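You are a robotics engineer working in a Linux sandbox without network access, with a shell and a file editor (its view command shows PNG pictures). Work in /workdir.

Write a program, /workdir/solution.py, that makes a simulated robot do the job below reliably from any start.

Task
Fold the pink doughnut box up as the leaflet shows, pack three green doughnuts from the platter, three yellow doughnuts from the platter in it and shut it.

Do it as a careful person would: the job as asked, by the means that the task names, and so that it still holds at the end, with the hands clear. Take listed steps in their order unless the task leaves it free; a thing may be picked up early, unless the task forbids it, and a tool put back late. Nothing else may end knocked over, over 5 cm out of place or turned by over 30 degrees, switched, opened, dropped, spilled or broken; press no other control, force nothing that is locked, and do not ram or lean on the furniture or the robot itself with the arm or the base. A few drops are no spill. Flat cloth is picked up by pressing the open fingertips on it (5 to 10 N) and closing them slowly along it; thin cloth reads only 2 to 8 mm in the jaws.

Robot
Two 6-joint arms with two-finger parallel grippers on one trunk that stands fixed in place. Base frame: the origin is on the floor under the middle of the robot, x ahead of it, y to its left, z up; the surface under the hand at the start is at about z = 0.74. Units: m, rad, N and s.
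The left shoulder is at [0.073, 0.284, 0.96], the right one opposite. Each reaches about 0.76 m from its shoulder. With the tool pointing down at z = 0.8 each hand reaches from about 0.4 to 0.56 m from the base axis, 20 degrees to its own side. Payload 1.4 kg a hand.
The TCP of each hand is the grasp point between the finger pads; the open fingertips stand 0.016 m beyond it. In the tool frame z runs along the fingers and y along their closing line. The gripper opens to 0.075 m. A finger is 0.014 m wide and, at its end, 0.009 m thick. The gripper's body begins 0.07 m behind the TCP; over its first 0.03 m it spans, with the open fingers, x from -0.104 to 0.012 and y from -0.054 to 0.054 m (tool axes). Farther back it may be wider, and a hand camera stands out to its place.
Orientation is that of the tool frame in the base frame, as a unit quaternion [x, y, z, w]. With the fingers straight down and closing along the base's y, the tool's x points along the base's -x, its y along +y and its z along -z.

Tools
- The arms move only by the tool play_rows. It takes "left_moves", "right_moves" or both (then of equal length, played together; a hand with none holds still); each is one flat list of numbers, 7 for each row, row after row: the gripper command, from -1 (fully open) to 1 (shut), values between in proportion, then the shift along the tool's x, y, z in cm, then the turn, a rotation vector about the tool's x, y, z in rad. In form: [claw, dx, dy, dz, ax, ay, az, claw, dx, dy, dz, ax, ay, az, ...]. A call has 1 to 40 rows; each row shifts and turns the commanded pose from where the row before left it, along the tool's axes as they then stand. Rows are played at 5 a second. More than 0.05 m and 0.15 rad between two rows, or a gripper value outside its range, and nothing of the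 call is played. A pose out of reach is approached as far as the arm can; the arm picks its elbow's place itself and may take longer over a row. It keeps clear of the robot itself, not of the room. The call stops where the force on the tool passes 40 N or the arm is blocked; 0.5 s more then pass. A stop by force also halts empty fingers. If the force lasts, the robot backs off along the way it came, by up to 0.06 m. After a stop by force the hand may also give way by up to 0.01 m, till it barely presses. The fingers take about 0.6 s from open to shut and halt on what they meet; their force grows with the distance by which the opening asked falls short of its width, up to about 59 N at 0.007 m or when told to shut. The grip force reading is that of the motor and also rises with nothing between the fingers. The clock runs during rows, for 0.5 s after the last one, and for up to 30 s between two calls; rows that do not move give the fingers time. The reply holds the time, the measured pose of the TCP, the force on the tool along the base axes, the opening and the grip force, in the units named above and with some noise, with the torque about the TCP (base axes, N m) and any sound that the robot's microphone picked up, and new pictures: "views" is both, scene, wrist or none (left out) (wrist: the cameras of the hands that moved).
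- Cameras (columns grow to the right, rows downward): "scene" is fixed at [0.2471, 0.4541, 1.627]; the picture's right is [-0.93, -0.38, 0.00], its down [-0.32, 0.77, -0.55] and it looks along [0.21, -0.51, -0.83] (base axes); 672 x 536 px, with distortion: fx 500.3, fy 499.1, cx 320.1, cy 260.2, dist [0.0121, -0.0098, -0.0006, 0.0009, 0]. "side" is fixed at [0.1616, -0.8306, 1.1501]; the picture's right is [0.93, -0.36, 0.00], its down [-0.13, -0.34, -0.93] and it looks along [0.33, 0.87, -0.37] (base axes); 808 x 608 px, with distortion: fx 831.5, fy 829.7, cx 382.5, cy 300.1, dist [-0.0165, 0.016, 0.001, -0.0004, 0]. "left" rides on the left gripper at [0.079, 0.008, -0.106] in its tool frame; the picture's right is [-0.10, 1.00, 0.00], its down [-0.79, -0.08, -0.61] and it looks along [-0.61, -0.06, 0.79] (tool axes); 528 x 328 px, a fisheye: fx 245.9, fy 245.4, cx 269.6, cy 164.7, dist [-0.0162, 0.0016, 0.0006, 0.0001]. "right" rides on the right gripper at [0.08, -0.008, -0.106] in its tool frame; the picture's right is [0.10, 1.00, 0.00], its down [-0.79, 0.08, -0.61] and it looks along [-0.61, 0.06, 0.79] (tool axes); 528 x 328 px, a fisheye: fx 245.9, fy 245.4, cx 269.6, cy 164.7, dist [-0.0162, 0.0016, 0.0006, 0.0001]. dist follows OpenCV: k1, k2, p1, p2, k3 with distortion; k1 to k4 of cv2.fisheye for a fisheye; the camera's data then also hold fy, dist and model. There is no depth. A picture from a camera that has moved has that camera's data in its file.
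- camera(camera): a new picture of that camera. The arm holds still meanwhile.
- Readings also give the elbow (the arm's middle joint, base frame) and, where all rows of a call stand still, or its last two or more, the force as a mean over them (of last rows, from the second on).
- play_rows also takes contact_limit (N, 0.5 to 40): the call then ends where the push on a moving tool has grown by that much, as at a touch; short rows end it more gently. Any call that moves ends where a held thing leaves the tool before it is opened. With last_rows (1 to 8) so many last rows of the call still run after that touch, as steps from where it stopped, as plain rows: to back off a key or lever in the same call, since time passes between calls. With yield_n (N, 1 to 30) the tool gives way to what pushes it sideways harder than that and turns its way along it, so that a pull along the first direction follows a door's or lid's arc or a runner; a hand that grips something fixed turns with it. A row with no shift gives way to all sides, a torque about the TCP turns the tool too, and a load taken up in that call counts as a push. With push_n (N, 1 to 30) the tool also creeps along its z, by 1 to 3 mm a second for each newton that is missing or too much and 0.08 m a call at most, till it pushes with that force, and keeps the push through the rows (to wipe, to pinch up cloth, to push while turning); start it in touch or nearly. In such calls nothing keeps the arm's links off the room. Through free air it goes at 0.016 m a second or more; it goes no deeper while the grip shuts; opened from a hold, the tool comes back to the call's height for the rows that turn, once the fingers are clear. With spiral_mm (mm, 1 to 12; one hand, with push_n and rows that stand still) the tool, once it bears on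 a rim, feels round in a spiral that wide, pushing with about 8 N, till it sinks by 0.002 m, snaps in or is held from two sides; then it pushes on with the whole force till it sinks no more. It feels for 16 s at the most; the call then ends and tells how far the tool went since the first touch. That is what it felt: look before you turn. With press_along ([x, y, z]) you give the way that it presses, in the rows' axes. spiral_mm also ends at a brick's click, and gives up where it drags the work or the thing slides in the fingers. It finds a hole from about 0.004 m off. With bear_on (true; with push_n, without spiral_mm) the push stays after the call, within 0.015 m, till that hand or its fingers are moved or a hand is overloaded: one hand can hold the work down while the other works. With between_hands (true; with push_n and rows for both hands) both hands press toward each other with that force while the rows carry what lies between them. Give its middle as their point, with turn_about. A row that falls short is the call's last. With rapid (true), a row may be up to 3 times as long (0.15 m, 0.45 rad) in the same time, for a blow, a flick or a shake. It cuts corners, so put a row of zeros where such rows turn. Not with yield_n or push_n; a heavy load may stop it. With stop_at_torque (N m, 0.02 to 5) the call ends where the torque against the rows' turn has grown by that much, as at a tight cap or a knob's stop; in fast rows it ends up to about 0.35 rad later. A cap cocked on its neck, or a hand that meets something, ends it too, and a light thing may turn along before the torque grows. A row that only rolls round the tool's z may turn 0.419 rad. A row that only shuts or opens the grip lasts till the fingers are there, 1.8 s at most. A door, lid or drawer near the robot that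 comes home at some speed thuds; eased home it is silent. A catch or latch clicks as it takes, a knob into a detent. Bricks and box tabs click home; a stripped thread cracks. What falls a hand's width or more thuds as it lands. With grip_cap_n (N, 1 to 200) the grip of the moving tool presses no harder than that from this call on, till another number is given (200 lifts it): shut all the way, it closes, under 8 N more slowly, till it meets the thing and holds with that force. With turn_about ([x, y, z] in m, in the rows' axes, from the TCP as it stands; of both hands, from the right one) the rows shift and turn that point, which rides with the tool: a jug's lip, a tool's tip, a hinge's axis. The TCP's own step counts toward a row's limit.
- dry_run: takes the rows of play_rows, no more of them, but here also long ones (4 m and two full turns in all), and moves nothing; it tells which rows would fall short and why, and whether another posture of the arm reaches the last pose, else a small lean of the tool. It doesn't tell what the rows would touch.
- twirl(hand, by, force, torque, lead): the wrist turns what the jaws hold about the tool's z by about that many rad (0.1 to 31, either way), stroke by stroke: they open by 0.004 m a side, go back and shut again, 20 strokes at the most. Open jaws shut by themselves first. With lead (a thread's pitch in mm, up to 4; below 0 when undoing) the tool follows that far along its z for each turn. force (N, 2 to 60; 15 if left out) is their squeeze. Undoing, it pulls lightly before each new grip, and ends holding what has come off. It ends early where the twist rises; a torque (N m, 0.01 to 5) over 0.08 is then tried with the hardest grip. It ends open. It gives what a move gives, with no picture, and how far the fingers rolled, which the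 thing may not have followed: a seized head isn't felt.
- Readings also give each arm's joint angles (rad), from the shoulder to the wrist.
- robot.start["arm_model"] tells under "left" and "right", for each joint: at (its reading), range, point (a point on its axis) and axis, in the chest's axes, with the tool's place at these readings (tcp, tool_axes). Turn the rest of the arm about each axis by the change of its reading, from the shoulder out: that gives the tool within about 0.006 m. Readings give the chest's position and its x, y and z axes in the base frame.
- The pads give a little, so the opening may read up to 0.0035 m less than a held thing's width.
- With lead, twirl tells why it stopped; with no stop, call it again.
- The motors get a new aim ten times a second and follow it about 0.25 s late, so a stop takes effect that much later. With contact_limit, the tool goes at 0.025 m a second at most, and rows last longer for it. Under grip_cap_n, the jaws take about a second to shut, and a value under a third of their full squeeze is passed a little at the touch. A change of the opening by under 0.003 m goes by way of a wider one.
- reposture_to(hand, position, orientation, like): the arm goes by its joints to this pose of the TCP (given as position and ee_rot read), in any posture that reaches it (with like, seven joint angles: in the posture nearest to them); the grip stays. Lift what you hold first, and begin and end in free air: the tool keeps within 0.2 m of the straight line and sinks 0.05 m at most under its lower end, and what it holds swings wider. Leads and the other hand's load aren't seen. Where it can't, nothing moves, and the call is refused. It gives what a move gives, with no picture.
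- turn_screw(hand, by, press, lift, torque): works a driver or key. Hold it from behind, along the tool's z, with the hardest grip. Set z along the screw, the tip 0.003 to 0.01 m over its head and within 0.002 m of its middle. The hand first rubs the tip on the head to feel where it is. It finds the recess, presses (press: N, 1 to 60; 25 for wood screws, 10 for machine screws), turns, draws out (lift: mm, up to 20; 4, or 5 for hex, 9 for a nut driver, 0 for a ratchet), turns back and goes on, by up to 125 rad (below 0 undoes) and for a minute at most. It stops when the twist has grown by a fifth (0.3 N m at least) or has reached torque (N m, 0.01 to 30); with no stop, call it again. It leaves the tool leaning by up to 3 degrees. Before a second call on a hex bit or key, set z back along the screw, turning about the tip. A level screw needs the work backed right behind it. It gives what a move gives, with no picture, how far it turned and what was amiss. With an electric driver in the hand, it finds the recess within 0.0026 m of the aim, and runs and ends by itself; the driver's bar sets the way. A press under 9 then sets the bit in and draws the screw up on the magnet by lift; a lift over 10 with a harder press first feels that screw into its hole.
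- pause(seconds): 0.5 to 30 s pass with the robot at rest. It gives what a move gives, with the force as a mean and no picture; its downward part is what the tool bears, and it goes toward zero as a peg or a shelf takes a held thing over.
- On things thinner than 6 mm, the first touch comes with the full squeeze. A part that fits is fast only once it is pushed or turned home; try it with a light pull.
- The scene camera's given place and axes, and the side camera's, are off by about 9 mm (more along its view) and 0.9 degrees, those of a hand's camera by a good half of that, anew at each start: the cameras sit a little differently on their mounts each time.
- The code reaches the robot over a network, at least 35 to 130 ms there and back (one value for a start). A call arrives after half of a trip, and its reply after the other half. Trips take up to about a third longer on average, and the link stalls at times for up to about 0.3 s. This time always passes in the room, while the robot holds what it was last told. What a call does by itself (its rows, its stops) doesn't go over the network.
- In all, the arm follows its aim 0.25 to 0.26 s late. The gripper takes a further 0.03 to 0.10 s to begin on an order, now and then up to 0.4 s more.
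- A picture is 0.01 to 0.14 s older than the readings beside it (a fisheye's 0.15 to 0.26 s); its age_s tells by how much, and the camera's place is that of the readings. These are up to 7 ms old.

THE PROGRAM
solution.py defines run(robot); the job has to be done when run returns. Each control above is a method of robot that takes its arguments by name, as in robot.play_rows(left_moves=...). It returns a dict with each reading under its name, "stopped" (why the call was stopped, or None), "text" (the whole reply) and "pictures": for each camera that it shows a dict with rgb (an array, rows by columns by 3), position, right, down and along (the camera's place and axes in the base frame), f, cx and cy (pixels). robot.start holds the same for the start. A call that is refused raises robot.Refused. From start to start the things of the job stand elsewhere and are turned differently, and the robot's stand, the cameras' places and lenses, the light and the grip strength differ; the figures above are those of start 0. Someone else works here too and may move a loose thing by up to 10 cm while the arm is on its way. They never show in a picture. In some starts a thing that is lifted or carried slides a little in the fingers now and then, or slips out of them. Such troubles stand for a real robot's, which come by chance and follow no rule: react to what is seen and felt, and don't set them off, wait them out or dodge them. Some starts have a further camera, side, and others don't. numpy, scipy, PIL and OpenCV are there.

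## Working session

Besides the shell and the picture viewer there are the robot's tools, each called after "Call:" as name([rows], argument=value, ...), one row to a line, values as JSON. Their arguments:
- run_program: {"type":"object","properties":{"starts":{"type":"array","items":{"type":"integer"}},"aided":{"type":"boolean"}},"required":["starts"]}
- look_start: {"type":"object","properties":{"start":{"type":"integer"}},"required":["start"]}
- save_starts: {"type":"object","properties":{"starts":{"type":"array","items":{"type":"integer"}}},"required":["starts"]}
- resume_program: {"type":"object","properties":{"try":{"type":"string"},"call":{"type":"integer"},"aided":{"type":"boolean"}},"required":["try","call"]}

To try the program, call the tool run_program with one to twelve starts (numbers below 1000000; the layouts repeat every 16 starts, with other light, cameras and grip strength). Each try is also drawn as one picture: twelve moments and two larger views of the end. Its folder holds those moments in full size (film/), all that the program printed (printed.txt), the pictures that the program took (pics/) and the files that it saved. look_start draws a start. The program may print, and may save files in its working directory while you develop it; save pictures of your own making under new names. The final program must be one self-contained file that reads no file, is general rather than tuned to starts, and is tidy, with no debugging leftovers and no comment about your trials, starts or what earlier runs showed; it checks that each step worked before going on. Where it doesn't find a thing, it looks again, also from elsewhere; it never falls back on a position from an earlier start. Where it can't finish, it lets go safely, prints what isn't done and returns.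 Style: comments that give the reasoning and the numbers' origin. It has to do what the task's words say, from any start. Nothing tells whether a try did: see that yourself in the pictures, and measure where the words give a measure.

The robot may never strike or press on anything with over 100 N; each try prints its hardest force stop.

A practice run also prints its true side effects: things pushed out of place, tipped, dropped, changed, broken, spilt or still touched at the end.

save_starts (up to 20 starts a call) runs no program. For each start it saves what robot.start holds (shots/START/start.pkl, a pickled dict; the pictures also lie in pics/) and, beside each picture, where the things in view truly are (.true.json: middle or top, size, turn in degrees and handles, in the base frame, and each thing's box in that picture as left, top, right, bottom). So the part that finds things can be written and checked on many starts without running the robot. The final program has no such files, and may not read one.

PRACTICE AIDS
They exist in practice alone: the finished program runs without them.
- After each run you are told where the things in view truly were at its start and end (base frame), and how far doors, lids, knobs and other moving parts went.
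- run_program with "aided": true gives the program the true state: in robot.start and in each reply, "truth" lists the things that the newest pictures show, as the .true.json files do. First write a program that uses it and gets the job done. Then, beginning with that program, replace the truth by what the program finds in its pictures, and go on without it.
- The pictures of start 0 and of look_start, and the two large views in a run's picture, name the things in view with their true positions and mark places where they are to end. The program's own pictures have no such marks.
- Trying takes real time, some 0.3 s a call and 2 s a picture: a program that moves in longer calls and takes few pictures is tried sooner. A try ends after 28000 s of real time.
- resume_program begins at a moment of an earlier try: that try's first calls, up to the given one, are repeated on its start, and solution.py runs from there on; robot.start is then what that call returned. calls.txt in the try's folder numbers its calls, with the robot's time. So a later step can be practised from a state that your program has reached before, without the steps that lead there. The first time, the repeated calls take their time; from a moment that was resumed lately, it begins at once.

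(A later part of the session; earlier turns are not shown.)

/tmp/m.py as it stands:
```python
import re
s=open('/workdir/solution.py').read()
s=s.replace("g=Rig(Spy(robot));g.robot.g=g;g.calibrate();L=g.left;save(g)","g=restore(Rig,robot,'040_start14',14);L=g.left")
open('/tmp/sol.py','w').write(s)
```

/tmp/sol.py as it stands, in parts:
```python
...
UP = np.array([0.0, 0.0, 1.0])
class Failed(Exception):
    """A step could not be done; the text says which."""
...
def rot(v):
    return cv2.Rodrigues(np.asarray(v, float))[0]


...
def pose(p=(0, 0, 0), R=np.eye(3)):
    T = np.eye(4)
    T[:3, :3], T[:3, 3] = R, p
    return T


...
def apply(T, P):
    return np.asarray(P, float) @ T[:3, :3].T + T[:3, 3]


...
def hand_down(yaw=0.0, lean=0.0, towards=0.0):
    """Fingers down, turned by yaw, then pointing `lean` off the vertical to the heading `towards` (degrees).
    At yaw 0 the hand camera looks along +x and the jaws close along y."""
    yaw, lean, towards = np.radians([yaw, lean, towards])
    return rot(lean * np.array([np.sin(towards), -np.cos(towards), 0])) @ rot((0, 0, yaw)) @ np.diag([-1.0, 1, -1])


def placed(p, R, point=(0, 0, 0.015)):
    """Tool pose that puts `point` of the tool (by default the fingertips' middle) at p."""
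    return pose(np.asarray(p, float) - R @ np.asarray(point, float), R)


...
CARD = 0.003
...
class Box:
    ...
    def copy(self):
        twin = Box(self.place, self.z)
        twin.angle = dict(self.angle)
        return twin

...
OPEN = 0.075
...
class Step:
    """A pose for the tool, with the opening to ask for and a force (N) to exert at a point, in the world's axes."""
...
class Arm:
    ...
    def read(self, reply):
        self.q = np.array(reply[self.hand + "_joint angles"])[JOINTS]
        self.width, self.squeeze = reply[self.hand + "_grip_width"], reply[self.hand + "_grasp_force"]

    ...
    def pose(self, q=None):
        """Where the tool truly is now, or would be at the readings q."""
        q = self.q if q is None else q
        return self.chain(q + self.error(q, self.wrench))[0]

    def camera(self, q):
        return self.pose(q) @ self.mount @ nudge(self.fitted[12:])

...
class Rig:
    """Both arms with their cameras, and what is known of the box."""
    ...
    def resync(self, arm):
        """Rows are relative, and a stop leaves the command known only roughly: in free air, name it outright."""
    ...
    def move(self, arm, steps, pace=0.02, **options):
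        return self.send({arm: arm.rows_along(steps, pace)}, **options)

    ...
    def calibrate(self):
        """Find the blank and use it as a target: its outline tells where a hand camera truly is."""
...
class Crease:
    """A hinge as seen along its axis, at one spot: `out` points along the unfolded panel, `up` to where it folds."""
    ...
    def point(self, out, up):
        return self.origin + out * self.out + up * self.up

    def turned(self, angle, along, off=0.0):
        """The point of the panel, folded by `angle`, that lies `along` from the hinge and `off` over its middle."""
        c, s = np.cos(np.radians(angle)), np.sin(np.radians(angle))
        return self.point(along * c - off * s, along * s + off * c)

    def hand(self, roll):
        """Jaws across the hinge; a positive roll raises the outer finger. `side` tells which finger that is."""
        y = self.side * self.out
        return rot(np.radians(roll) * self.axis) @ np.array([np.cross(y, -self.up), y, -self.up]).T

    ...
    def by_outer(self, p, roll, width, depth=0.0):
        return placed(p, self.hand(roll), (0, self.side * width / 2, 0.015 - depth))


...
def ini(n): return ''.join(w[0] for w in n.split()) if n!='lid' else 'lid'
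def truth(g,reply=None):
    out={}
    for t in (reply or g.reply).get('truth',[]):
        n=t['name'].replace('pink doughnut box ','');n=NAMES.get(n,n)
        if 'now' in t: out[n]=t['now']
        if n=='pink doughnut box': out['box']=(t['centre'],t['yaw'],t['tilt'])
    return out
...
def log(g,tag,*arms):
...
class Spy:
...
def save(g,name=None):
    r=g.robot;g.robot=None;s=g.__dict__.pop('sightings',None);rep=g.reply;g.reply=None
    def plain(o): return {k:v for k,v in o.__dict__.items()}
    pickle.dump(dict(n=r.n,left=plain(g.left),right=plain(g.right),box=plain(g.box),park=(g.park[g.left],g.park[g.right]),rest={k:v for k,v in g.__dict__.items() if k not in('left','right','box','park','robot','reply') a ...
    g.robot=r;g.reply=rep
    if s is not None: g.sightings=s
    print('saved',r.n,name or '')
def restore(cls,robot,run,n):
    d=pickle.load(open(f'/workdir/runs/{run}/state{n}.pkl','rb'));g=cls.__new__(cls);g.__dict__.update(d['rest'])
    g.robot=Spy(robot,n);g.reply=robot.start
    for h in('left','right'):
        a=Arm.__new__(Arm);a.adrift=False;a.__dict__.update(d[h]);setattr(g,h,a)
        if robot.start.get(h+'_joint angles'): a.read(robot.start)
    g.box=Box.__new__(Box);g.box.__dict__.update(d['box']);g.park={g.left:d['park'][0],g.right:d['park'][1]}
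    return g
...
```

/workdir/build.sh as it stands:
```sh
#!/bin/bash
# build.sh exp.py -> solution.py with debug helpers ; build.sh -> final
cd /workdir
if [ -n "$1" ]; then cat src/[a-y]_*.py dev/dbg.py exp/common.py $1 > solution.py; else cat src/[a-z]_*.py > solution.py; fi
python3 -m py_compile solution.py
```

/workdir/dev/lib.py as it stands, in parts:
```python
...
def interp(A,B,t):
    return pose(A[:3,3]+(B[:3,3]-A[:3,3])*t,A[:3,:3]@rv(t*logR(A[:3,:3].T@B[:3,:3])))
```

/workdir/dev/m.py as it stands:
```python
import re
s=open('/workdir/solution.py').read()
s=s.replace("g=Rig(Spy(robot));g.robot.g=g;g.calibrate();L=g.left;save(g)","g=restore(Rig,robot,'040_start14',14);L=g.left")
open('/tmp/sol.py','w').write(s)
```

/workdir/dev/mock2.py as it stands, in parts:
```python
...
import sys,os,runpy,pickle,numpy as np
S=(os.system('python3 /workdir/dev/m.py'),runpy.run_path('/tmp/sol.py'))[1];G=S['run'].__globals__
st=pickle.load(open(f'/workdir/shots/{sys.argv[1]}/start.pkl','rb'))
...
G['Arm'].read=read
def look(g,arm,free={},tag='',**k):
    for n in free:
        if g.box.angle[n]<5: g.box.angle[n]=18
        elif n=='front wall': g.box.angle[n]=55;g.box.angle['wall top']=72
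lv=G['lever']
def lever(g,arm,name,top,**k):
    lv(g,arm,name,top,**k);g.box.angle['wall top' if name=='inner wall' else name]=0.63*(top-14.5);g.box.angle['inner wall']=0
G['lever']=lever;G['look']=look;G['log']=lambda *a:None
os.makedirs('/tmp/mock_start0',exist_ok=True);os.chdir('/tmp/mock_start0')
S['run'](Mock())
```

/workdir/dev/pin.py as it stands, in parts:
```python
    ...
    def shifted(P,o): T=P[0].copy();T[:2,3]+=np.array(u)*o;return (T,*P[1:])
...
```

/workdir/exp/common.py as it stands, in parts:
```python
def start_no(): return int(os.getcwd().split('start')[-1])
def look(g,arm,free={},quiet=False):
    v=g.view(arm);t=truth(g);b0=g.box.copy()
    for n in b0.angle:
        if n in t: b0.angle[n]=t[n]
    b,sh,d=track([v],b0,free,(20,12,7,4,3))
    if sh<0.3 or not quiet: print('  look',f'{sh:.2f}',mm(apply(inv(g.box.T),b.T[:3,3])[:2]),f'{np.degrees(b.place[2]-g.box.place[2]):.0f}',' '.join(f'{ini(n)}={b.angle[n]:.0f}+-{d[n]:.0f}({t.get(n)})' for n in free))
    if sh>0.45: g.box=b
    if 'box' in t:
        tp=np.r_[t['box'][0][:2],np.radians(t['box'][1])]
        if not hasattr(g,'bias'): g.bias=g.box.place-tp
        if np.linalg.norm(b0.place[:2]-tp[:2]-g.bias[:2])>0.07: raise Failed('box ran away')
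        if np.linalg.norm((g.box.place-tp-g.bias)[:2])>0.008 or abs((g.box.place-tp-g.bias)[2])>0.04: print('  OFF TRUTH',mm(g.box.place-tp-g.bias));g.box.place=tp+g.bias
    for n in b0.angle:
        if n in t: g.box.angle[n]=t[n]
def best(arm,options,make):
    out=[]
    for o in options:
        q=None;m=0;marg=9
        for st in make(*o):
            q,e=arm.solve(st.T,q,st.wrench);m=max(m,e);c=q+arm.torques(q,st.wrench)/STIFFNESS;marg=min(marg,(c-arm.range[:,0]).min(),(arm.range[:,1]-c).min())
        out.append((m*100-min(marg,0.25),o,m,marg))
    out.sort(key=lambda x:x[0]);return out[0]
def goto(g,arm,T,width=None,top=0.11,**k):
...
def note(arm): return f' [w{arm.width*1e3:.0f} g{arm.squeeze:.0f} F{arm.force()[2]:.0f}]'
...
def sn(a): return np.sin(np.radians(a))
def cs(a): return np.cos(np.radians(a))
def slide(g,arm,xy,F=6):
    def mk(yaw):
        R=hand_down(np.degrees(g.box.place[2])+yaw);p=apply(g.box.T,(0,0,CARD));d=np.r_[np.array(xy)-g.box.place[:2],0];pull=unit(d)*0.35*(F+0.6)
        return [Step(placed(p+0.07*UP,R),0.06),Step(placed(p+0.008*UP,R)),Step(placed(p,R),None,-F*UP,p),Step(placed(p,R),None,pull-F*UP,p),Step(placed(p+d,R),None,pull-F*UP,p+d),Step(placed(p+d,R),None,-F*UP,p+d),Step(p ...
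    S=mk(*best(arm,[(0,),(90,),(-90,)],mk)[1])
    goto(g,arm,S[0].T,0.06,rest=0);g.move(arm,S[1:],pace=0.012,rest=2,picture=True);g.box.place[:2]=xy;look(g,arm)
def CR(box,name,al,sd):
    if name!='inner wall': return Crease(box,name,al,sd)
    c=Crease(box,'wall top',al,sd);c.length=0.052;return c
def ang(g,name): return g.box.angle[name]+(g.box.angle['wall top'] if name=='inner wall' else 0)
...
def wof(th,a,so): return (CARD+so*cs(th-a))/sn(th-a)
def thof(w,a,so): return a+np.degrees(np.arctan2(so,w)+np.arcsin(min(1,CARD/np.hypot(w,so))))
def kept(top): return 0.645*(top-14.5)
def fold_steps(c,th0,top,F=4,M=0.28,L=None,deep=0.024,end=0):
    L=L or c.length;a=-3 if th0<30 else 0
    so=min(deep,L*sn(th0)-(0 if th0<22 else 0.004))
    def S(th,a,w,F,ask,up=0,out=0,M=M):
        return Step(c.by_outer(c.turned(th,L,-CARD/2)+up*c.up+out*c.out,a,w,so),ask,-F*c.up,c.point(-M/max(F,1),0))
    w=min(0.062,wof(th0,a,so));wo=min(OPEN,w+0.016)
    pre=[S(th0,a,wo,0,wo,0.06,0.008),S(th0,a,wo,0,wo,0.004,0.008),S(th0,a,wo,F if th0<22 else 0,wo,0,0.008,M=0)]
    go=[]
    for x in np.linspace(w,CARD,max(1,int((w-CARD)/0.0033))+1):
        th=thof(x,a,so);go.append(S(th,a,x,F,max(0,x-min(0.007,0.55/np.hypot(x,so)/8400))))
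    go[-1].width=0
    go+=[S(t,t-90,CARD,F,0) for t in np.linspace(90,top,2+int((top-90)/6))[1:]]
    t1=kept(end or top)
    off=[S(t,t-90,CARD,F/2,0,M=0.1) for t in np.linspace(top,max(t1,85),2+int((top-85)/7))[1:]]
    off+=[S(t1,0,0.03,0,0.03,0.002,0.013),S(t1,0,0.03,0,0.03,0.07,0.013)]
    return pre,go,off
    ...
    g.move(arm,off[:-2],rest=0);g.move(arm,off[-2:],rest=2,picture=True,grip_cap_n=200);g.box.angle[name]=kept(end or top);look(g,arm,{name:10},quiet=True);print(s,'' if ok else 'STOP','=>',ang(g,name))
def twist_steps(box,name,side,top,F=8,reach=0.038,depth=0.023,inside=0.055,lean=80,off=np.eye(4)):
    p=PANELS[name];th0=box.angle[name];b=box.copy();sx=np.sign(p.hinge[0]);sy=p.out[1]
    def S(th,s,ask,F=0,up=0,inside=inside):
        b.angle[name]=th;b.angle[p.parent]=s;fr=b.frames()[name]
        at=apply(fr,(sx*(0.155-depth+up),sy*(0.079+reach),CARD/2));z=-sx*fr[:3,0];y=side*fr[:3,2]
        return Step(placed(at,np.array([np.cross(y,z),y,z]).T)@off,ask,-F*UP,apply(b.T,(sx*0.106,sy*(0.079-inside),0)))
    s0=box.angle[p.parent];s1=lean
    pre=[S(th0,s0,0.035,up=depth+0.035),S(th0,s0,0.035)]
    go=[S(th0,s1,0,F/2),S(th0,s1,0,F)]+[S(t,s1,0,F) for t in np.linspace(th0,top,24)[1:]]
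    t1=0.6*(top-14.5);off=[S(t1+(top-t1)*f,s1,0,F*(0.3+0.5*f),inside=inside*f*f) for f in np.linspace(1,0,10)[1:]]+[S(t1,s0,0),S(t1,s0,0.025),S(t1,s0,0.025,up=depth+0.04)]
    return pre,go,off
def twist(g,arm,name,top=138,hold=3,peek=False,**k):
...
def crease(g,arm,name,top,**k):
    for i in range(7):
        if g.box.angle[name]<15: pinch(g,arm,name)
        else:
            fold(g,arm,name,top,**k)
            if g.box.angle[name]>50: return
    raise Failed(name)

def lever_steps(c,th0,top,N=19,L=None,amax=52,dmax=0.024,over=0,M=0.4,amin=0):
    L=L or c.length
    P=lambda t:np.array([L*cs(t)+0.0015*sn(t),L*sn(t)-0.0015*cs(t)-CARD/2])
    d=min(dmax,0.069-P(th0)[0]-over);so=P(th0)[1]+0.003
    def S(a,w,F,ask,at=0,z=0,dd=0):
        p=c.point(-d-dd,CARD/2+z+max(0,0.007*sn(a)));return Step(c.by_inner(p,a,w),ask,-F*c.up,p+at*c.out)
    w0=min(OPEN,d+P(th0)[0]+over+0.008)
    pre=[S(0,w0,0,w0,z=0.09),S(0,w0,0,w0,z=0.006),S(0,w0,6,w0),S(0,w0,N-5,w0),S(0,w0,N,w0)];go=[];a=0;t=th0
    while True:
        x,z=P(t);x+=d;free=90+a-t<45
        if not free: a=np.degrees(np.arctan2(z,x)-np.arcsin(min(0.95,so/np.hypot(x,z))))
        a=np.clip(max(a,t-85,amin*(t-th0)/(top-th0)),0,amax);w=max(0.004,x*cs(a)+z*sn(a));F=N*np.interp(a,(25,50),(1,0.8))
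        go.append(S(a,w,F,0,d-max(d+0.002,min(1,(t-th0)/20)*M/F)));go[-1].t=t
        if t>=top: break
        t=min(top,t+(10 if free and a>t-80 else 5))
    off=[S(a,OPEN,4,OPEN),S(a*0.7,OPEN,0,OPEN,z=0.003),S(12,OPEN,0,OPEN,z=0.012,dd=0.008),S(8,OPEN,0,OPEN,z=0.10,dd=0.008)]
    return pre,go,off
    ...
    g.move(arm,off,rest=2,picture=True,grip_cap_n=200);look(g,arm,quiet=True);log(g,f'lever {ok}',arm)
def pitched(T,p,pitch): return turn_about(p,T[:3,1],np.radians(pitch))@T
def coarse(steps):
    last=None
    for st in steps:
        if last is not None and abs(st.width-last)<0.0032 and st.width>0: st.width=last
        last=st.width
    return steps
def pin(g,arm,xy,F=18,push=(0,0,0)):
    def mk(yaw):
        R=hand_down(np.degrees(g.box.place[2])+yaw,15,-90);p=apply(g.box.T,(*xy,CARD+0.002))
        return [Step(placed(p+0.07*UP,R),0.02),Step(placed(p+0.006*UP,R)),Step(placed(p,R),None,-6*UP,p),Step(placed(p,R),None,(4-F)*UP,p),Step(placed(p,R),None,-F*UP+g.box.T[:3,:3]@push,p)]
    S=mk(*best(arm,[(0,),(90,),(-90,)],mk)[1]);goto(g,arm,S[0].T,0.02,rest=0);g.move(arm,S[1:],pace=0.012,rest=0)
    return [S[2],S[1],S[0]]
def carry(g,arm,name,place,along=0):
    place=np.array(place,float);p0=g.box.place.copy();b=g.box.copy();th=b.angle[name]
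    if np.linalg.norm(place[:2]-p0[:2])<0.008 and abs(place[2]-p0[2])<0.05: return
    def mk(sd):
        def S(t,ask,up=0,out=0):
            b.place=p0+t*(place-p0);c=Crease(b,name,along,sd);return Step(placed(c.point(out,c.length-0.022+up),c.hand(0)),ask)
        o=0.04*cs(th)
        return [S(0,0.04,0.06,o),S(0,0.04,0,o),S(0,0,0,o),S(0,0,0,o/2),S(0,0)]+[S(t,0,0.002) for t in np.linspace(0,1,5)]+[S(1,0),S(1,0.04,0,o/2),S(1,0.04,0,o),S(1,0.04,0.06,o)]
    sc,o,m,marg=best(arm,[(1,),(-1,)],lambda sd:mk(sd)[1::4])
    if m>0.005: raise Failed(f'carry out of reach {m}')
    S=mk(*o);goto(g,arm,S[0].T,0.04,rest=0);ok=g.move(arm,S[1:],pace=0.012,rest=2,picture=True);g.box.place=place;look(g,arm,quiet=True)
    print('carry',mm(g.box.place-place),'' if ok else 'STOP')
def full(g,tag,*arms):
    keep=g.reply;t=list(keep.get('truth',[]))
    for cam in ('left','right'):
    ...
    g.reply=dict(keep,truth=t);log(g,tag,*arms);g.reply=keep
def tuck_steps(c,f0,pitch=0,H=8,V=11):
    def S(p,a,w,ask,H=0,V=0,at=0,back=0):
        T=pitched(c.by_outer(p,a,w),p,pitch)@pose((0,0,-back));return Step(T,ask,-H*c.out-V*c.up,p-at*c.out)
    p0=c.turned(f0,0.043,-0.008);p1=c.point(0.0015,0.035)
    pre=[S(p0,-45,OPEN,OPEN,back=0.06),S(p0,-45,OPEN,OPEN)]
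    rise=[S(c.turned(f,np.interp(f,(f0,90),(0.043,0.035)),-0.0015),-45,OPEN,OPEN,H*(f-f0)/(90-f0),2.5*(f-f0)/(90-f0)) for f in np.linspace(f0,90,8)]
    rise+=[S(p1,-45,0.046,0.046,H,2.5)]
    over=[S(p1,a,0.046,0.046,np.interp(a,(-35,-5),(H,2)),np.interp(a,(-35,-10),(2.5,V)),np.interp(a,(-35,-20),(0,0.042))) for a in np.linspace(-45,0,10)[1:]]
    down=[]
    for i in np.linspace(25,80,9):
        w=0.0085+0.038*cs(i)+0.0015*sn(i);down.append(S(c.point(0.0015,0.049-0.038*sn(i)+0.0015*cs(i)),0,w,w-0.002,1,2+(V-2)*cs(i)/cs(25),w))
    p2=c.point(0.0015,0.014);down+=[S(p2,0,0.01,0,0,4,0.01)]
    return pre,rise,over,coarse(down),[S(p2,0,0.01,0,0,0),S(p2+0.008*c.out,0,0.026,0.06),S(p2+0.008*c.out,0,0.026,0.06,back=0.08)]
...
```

```bash
cd /workdir && python3 - <<'E'
p='exp/common.py';s=open(p).read()
def cut(s,a,b): return s[:s.index(a)]+(s[s.index(b):] if b else '')
open('exp/old_common.py','w').write(s)
s=cut(s,'def fold_steps','def twist_steps');s=cut(s,'def lever_steps','def pitched');s=cut(s,'def pin(','def carry(');s=cut(s,'def tuck_steps',None)
s=s.replace("t1=0.6*(top-14.5);","t1=0.66*(top-14.5)+2;")
s+='''def shifted(st,d):
    T=st.T.copy();T[:3,3]+=d;n=Step(T,st.width);n.wrench=st.wrench;return n
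def fold_steps(c,th0,top,drag=np.zeros(3),rest=np.zeros(3),F=3.5,M=0.28):
    L=c.length;a=-3 if th0<30 else 0
    so=min(0.018,L*sn(th0)-(0 if th0<22 else 0.004))
    def S(th,a,w,F,ask,up=0,out=0,M=M):
        return Step(c.by_outer(c.turned(th,L,-CARD/2)+up*c.up+out*c.out,a,w,so),ask,-F*c.up,c.point(-M/max(F,1),0))
    w=min(0.062,wof(th0,a,so));wo=min(OPEN,w+0.016)
    pre=[S(th0,a,wo,0,wo,0.06,0.008),S(th0,a,wo,0,wo,0.004,0.008),S(th0,a,wo,F if th0<22 else 0,wo,0,0.008,M=0)]
    go=[]
    for x in np.linspace(w,CARD,max(1,int((w-CARD)/0.0033))+1):
        th=thof(x,a,so);go.append(S(th,a,x,F,max(0,x-min(0.007,0.55/np.hypot(x,so)/8400))))
    go[-1].width=0
    go+=[shifted(S(t,t-90,CARD,F,0,M=M+0.005*max(0,t-138)),drag*np.interp(t,(96,top-8),(0,1))) for t in np.linspace(90,top,2+int((top-90)/5))[1:]]
    t1=kept(top)+2
    off=[shifted(S(t,t-90,CARD,F/2,0,M=0.1),rest+(drag-rest)*np.interp(t,(96,top-8),(0,1))) for t in np.linspace(top,max(t1,88),2+int((top-88)/6))[1:]]
    off+=[shifted(x,rest) for x in(S(t1,0,0.03,0,0.03,0.002,0.013),S(t1,0,0.03,0,0.03,0.07,0.013))]
    return pre,go,off
def fold(g,arm,name,top,along=0,hold=8,peek=False,to=None,**k):
    th0=ang(g,name);rest=np.zeros(3) if to is None else np.r_[np.array(to)-g.box.place[:2],0]
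    for dx in np.arange(0,0.2,0.01):
        drag=np.array([-dx,0,0]);sc,o,m,marg=best(arm,[(along,sd) for sd in(1,-1)],lambda al,sd:(lambda P:[P[0][-1],P[1][-6],P[1][-3],P[1][-1]])(fold_steps(CR(g.box,name,al,sd),th0,top,drag,**k)))
        if m<0.001 and marg>0.05: break
    else: raise Failed(f'fold {name} out of reach {m}')
    pre,go,off=fold_steps(CR(g.box,name,*o),th0,top,drag,rest,**k)
    goto(g,arm,pre[0].T,pre[0].width,rest=1)
    ok=g.move(arm,pre[1:],pace=0.012,rest=0) and g.move(arm,go,rest=hold*5,picture=peek);s=f'fold {ini(name)} {o[1]} m{marg:.1f} d{dx*1e3:.0f} {th0:.0f}>{top}'+note(arm)
    if peek: log(g,'top',arm)
    g.move(arm,off,rest=2,picture=True);g.box.angle[name]=kept(top);g.box.place[:2]+=rest[:2];look(g,arm,{name:10},quiet=True);print(s,'' if ok else 'STOP','=>',ang(g,name))
def pin(g,arm,xy,F=18,push=(0,0,0),lean=15):
    def mk(yaw):
        R=hand_down(np.degrees(g.box.place[2])+yaw,lean,np.degrees(g.box.place[2])-90);p=apply(g.box.T,(*xy,CARD+0.001+0.009*sn(lean)))
        return [Step(placed(p+0.09*UP,R),0),Step(placed(p+0.006*UP,R)),Step(placed(p,R),None,-6*UP,p),Step(placed(p,R),None,(4-F)*UP,p),Step(placed(p,R),None,-F*UP+g.box.T[:3,:3]@push,p)]
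    S=mk(0);goto(g,arm,S[0].T,0,rest=0);g.move(arm,S[1:],pace=0.012,rest=0)
    return [S[2],S[1],S[0]]
def lift_steps(c,top,H=10,L=0.101):
    def S(t,H=0,V=0,out=0,up=0):
        lean=np.interp(t,(8,60),(-3,30));R=rot(-np.radians(lean)*c.axis)@np.array([-c.out,np.cross(-c.up,-c.out),-c.up]).T
        p=c.turned(t,L,-CARD/2)+out*c.out+up*c.up
        return Step(placed(p,R,(0.007,0,0.016-np.interp(t,(15,45),(0,0.008)))),0.012,-H*c.out-V*c.up,p)
    pre=[S(0,out=0.012,up=0.07),S(0,out=0.012,up=0.008),S(0,0,5,0.012),S(0,3,5),S(0,H+1,4),S(0,H,1)]
    go=[]
    for t in np.r_[np.arange(2,30,2),np.arange(30,top+1,5)]:
        M=0.38*min(1,t/14.5);h=np.interp(t,(15,35,65),(H,7,4.5));go.append(S(t,h,(h*L*sn(t)-M)/(L*cs(t)) if t<40 else 0))
    t1=kept(top);off=[S(t,h) for t,h in zip(np.linspace(top,t1,5),(3,2,1,0.5,0))]+[S(t1,out=0.02),S(t1,out=0.02,up=0.07)]
    return pre,go,off
def lift(g,top=65,**k):
    arm=g.right;mk=lambda:lift_steps(Crease(g.box,'front wall'),top,**k)
    print('lift',best(arm,[()],lambda:mk()[1][::5])[2:])
    goto(g,arm,mk()[0][0].T,0.012,rest=2,picture=True);look(g,arm)
    free=pin(g,g.left,(0,0.04),push=(0,-3,0),lean=30);pre,go,off=mk()
    for tag,S in(('pre',pre[1:]),('a',go[:7]),('b',go[7:15]),('c',go[15:])):
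        ok=g.move(arm,S,pace=0.012,rest=0 if tag!='c' else 10,picture=tag!='pre');log(g,tag,arm)
    g.move(arm,off,rest=2,picture=True);log(g,'end',arm);g.move(g.left,free);g.box.angle['front wall']=kept(top);look(g,arm,quiet=True)
def roll_steps(c,f0,pitch=0,M=0.38):
    W=0.056
    def S(p,a,w,ask,H=0,V=0,back=0):
        T=placed(p,c.hand(a),(0,-c.side*(w/2+0.0045),0.0115))
        return Step(pitched(T,p,pitch)@pose((0,0,-back)),ask,-H*c.out-V*c.up,p)
    def wall(f,w,H=0,gap=0,back=0):
        edge=c.turned(f,0.101,-CARD/2);return S(edge+(0.005+gap)*c.out-0.009*c.up,-22,w,w,H,0.3*H,back)
    pre=[wall(f0,0,gap=0.012,back=0.06),wall(f0,0,gap=0.012)]
    rise=[wall(f,0 if f<72 else W,np.interp(f,(f0,60,90),(0,4,4.5))) for f in np.linspace(f0,90,12)]
    over=[]
    for t in np.linspace(0,98,15):
        p=c.point(0,0.049)+0.042*(-sn(t)*c.out+cs(t)*c.up)+0.0062*(cs(t)*c.out+sn(t)*c.up);phi=min(90,t+22);F=M/0.042/cs(phi-t)*np.interp(t,(0,25),(0.55,1))
        over.append(S(p,-22,W,W,F*cs(phi),F*sn(phi)))
    down=[]
    for i in np.linspace(15,85,12):
        p=c.point(-0.007,0.0485)+0.036*(-cs(i)*c.out-sn(i)*c.up)+0.0062*(-sn(i)*c.out+cs(i)*c.up);a=np.interp(i,(15,65),(-22,0))
        w=(0.0085+0.036*cs(i)+0.0062*sn(i))/cs(a)-0.0045+np.interp(i,(15,35),(0.007,-0.0005))
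        down.append(S(p,a,w,w,0,np.interp(i,(15,30,85),(M/0.036,M/0.036,3))))
    shut=[S(p,0,0.01,0,0,4)]
    return pre,rise,over,coarse(down),shut,[S(p,0,0.01,0),S(p-0.008*c.out,0,0.026,0.06),S(p-0.008*c.out,0,0.026,0.06,back=0.1)]
def roll(g,along=0.0,**k):
    arm=g.right;f0=g.box.angle['front wall']
    sc,o,m,marg=best(arm,[(sd,p) for sd in(1,-1) for p in(0,10,-10)],lambda sd,p:(lambda P:[P[0][-1],P[1][-1],P[2][7],P[2][-1],P[3][5],P[3][-1]])(roll_steps(Crease(g.box,'front wall',along,sd),f0,p,**k)))
    print('roll',o,f'{m:.3f} {marg:.2f}')
    mk=lambda:roll_steps(Crease(g.box,'front wall',along,o[0]),f0,o[1],**k)
    free=pin(g,g.left,(0,0.2),push=(0,-3,0))
    goto(g,arm,mk()[0][0].T,0,top=0.14,rest=2,picture=True);look(g,arm)
    pre,rise,over,down,shut,off=mk()
    for tag,S in(('rise',pre+rise),('o1',over[:7]),('o2',over[7:12]),('o3',over[12:]),('d1',down[:4]),('d2',down[4:8]),('d3',down[8:]),('shut',shut)):
        ok=g.move(arm,S,pace=0.012,rest=1 if tag!='shut' else 5,picture=True);full(g,tag,arm)
    g.move(arm,off,rest=2,picture=True);full(g,'end',arm);g.move(g.left,free)
def drive(robot,stages,state=None):
    if state is None: g=Rig(Spy(robot));g.calibrate()
    else:
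        g=restore(Rig,robot,*state)
        if not MOCK:
            for a in(g.left,g.right): a.adrift=True;g.resync(a)
            t={}
            for cam in('scene','right','left'): g.reply=g.robot.camera(camera=cam);t.update(truth(g))
            if hasattr(g,'bias'): g.box.place=np.r_[t['box'][0][:2],np.radians(t['box'][1])]+g.bias
            g.box.angle.update({n:t[n] for n in g.box.angle if n in t});print('state',t['box'],{ini(n):round(a) for n,a in g.box.angle.items() if abs(a)>2})
    g.robot.g=g;g.last=dict(g.box.angle)
    try:
        for st in stages: st(g);save(g)
    except Failed as e: print('FAILED',e)
MOCK=False
A=(0.365,0.29,0);B=(0.405,0.28,0)
def s_far(g): slide(g,g.left,A[:2]);crease(g,g.left,'far side',152,peek=True);carry(g,g.left,'far side',A)
def s_fear(g): twist(g,g.left,'far front ear',145,hold=5,peek=True);carry(g,g.left,'far side',B)
def s_near(g): crease(g,g.left,'near side',152,peek=True)
def s_near_ear(g): twist(g,g.left,'near front ear',145,hold=5,peek=True)
def s_lift(g): carry(g,g.left,'far side',(0.37,0.28,0));lift(g)
def s_carry(g): carry(g,g.left,'far side',(0.37,0.19,0))
'''
open(p,'w').write(s)
s=open('dev/mock2.py').read()
s=s.replace("os.system('python3 /workdir/dev/m.py'),runpy.run_path('/tmp/sol.py')","0,runpy.run_path('/workdir/solution.py')")
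i=s.index("def look(");j=s.index("os.makedirs")
s=s[:i]+'''def look(g,arm,free={},tag='',**k):
    for n in free:
        if g.box.angle[n]<5: g.box.angle[n]=18
G['look']=look;G['log']=G['full']=lambda *a:None;G['MOCK']=True
dr=G['drive'];G['drive']=lambda r,st,state=None:dr(r,st,state or ('052_start14',14))
'''+s[j:]
open('dev/mock2.py','w').write(s)
E
echo "def run(robot): drive(robot,[s_far,s_fear,s_near,s_near_ear,s_lift,s_carry,roll])" > exp/x.py; ./build.sh exp/x.py && python3 dev/mock2.py 14 2>&1 | tail -20
```

```text
pinch fs -1 m0.6 e-0 [w3 g0 F18] [w3 g0 F11]  => 18
fold fs -1 m0.1 d0 18>152 [w3 g0 F0]  => 88.6875
carry [0,0,0] 
saved 30 
twist ffe 1 l79 m0.2 e[0,0,0] [w3 g0 F8]  => 84.1725 moved [0,0,0]
carry [0,0,0] 
saved 37 
pinch ns 1 m0.5 e0 [w3 g0 F20] [w3 g0 F16]  => 18
fold ns 1 m0.1 d90 18>152 [w3 g0 F3]  => 88.6875
saved 49 
twist nfe 1 l83 m0.6 e[0,0,0] [w3 g0 F6]  => 84.1725 moved [0,0,0]
saved 54 
carry [0,0,0] 
lift (np.float64(0.06624377637943106), np.float64(0.009437524912323081))
saved 65 
carry [0,0,0] 
saved 67 
roll (-1, -10) 0.000 0.46
saved 80 
```

```bash
cd /workdir; ls; ls src exp dev; wc -l src/* exp/* dev/dbg.py; cat build.sh
```

```text
__pycache__
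build.sh
dev
exp
pics
runs
shots
solution.py
src
start0
view
dev:
__pycache__
cal.pkl
calp.pkl
cam.py
dbg.py
f2.txt
feas.py
feas2.py
fing.py
fit0.py
fit1.py
fit2.py
fit3.py
har.py
lib.py
m.py
mock.py
mock2.py
mont.py
ortho.py
pin.py
t1.py
t2.py
z.py

exp:
cal.py
common.py
e1.py
e10.py
e2.py
e3.py
e4.py
e5.py
e6.py
e7.py
e8.py
e9.py
old_common.py
x.py

src:
a_geom.py
b_box.py
c_view.py
d_arm.py
e_rig.py
f_fold.py
   77 src/a_geom.py
   98 src/b_box.py
  197 src/c_view.py
  152 src/d_arm.py
  128 src/e_rig.py
   32 src/f_fold.py
    6 exp/cal.py
  240 exp/common.py
   10 exp/e1.py
    3 exp/e10.py
   38 exp/e2.py
   55 exp/e3.py
    9 exp/e4.py
   12 exp/e5.py
   30 exp/e6.py
    9 exp/e7.py
   34 exp/e8.py
   29 exp/e9.py
  226 exp/old_common.py
    1 exp/x.py
   48 dev/dbg.py
 1434 total
#!/bin/bash
# build.sh exp.py -> solution.py with debug helpers ; build.sh -> final
cd /workdir
if [ -n "$1" ]; then cat src/[a-y]_*.py dev/dbg.py exp/common.py $1 > solution.py; else cat src/[a-z]_*.py > solution.py; fi
python3 -m py_compile solution.py
```

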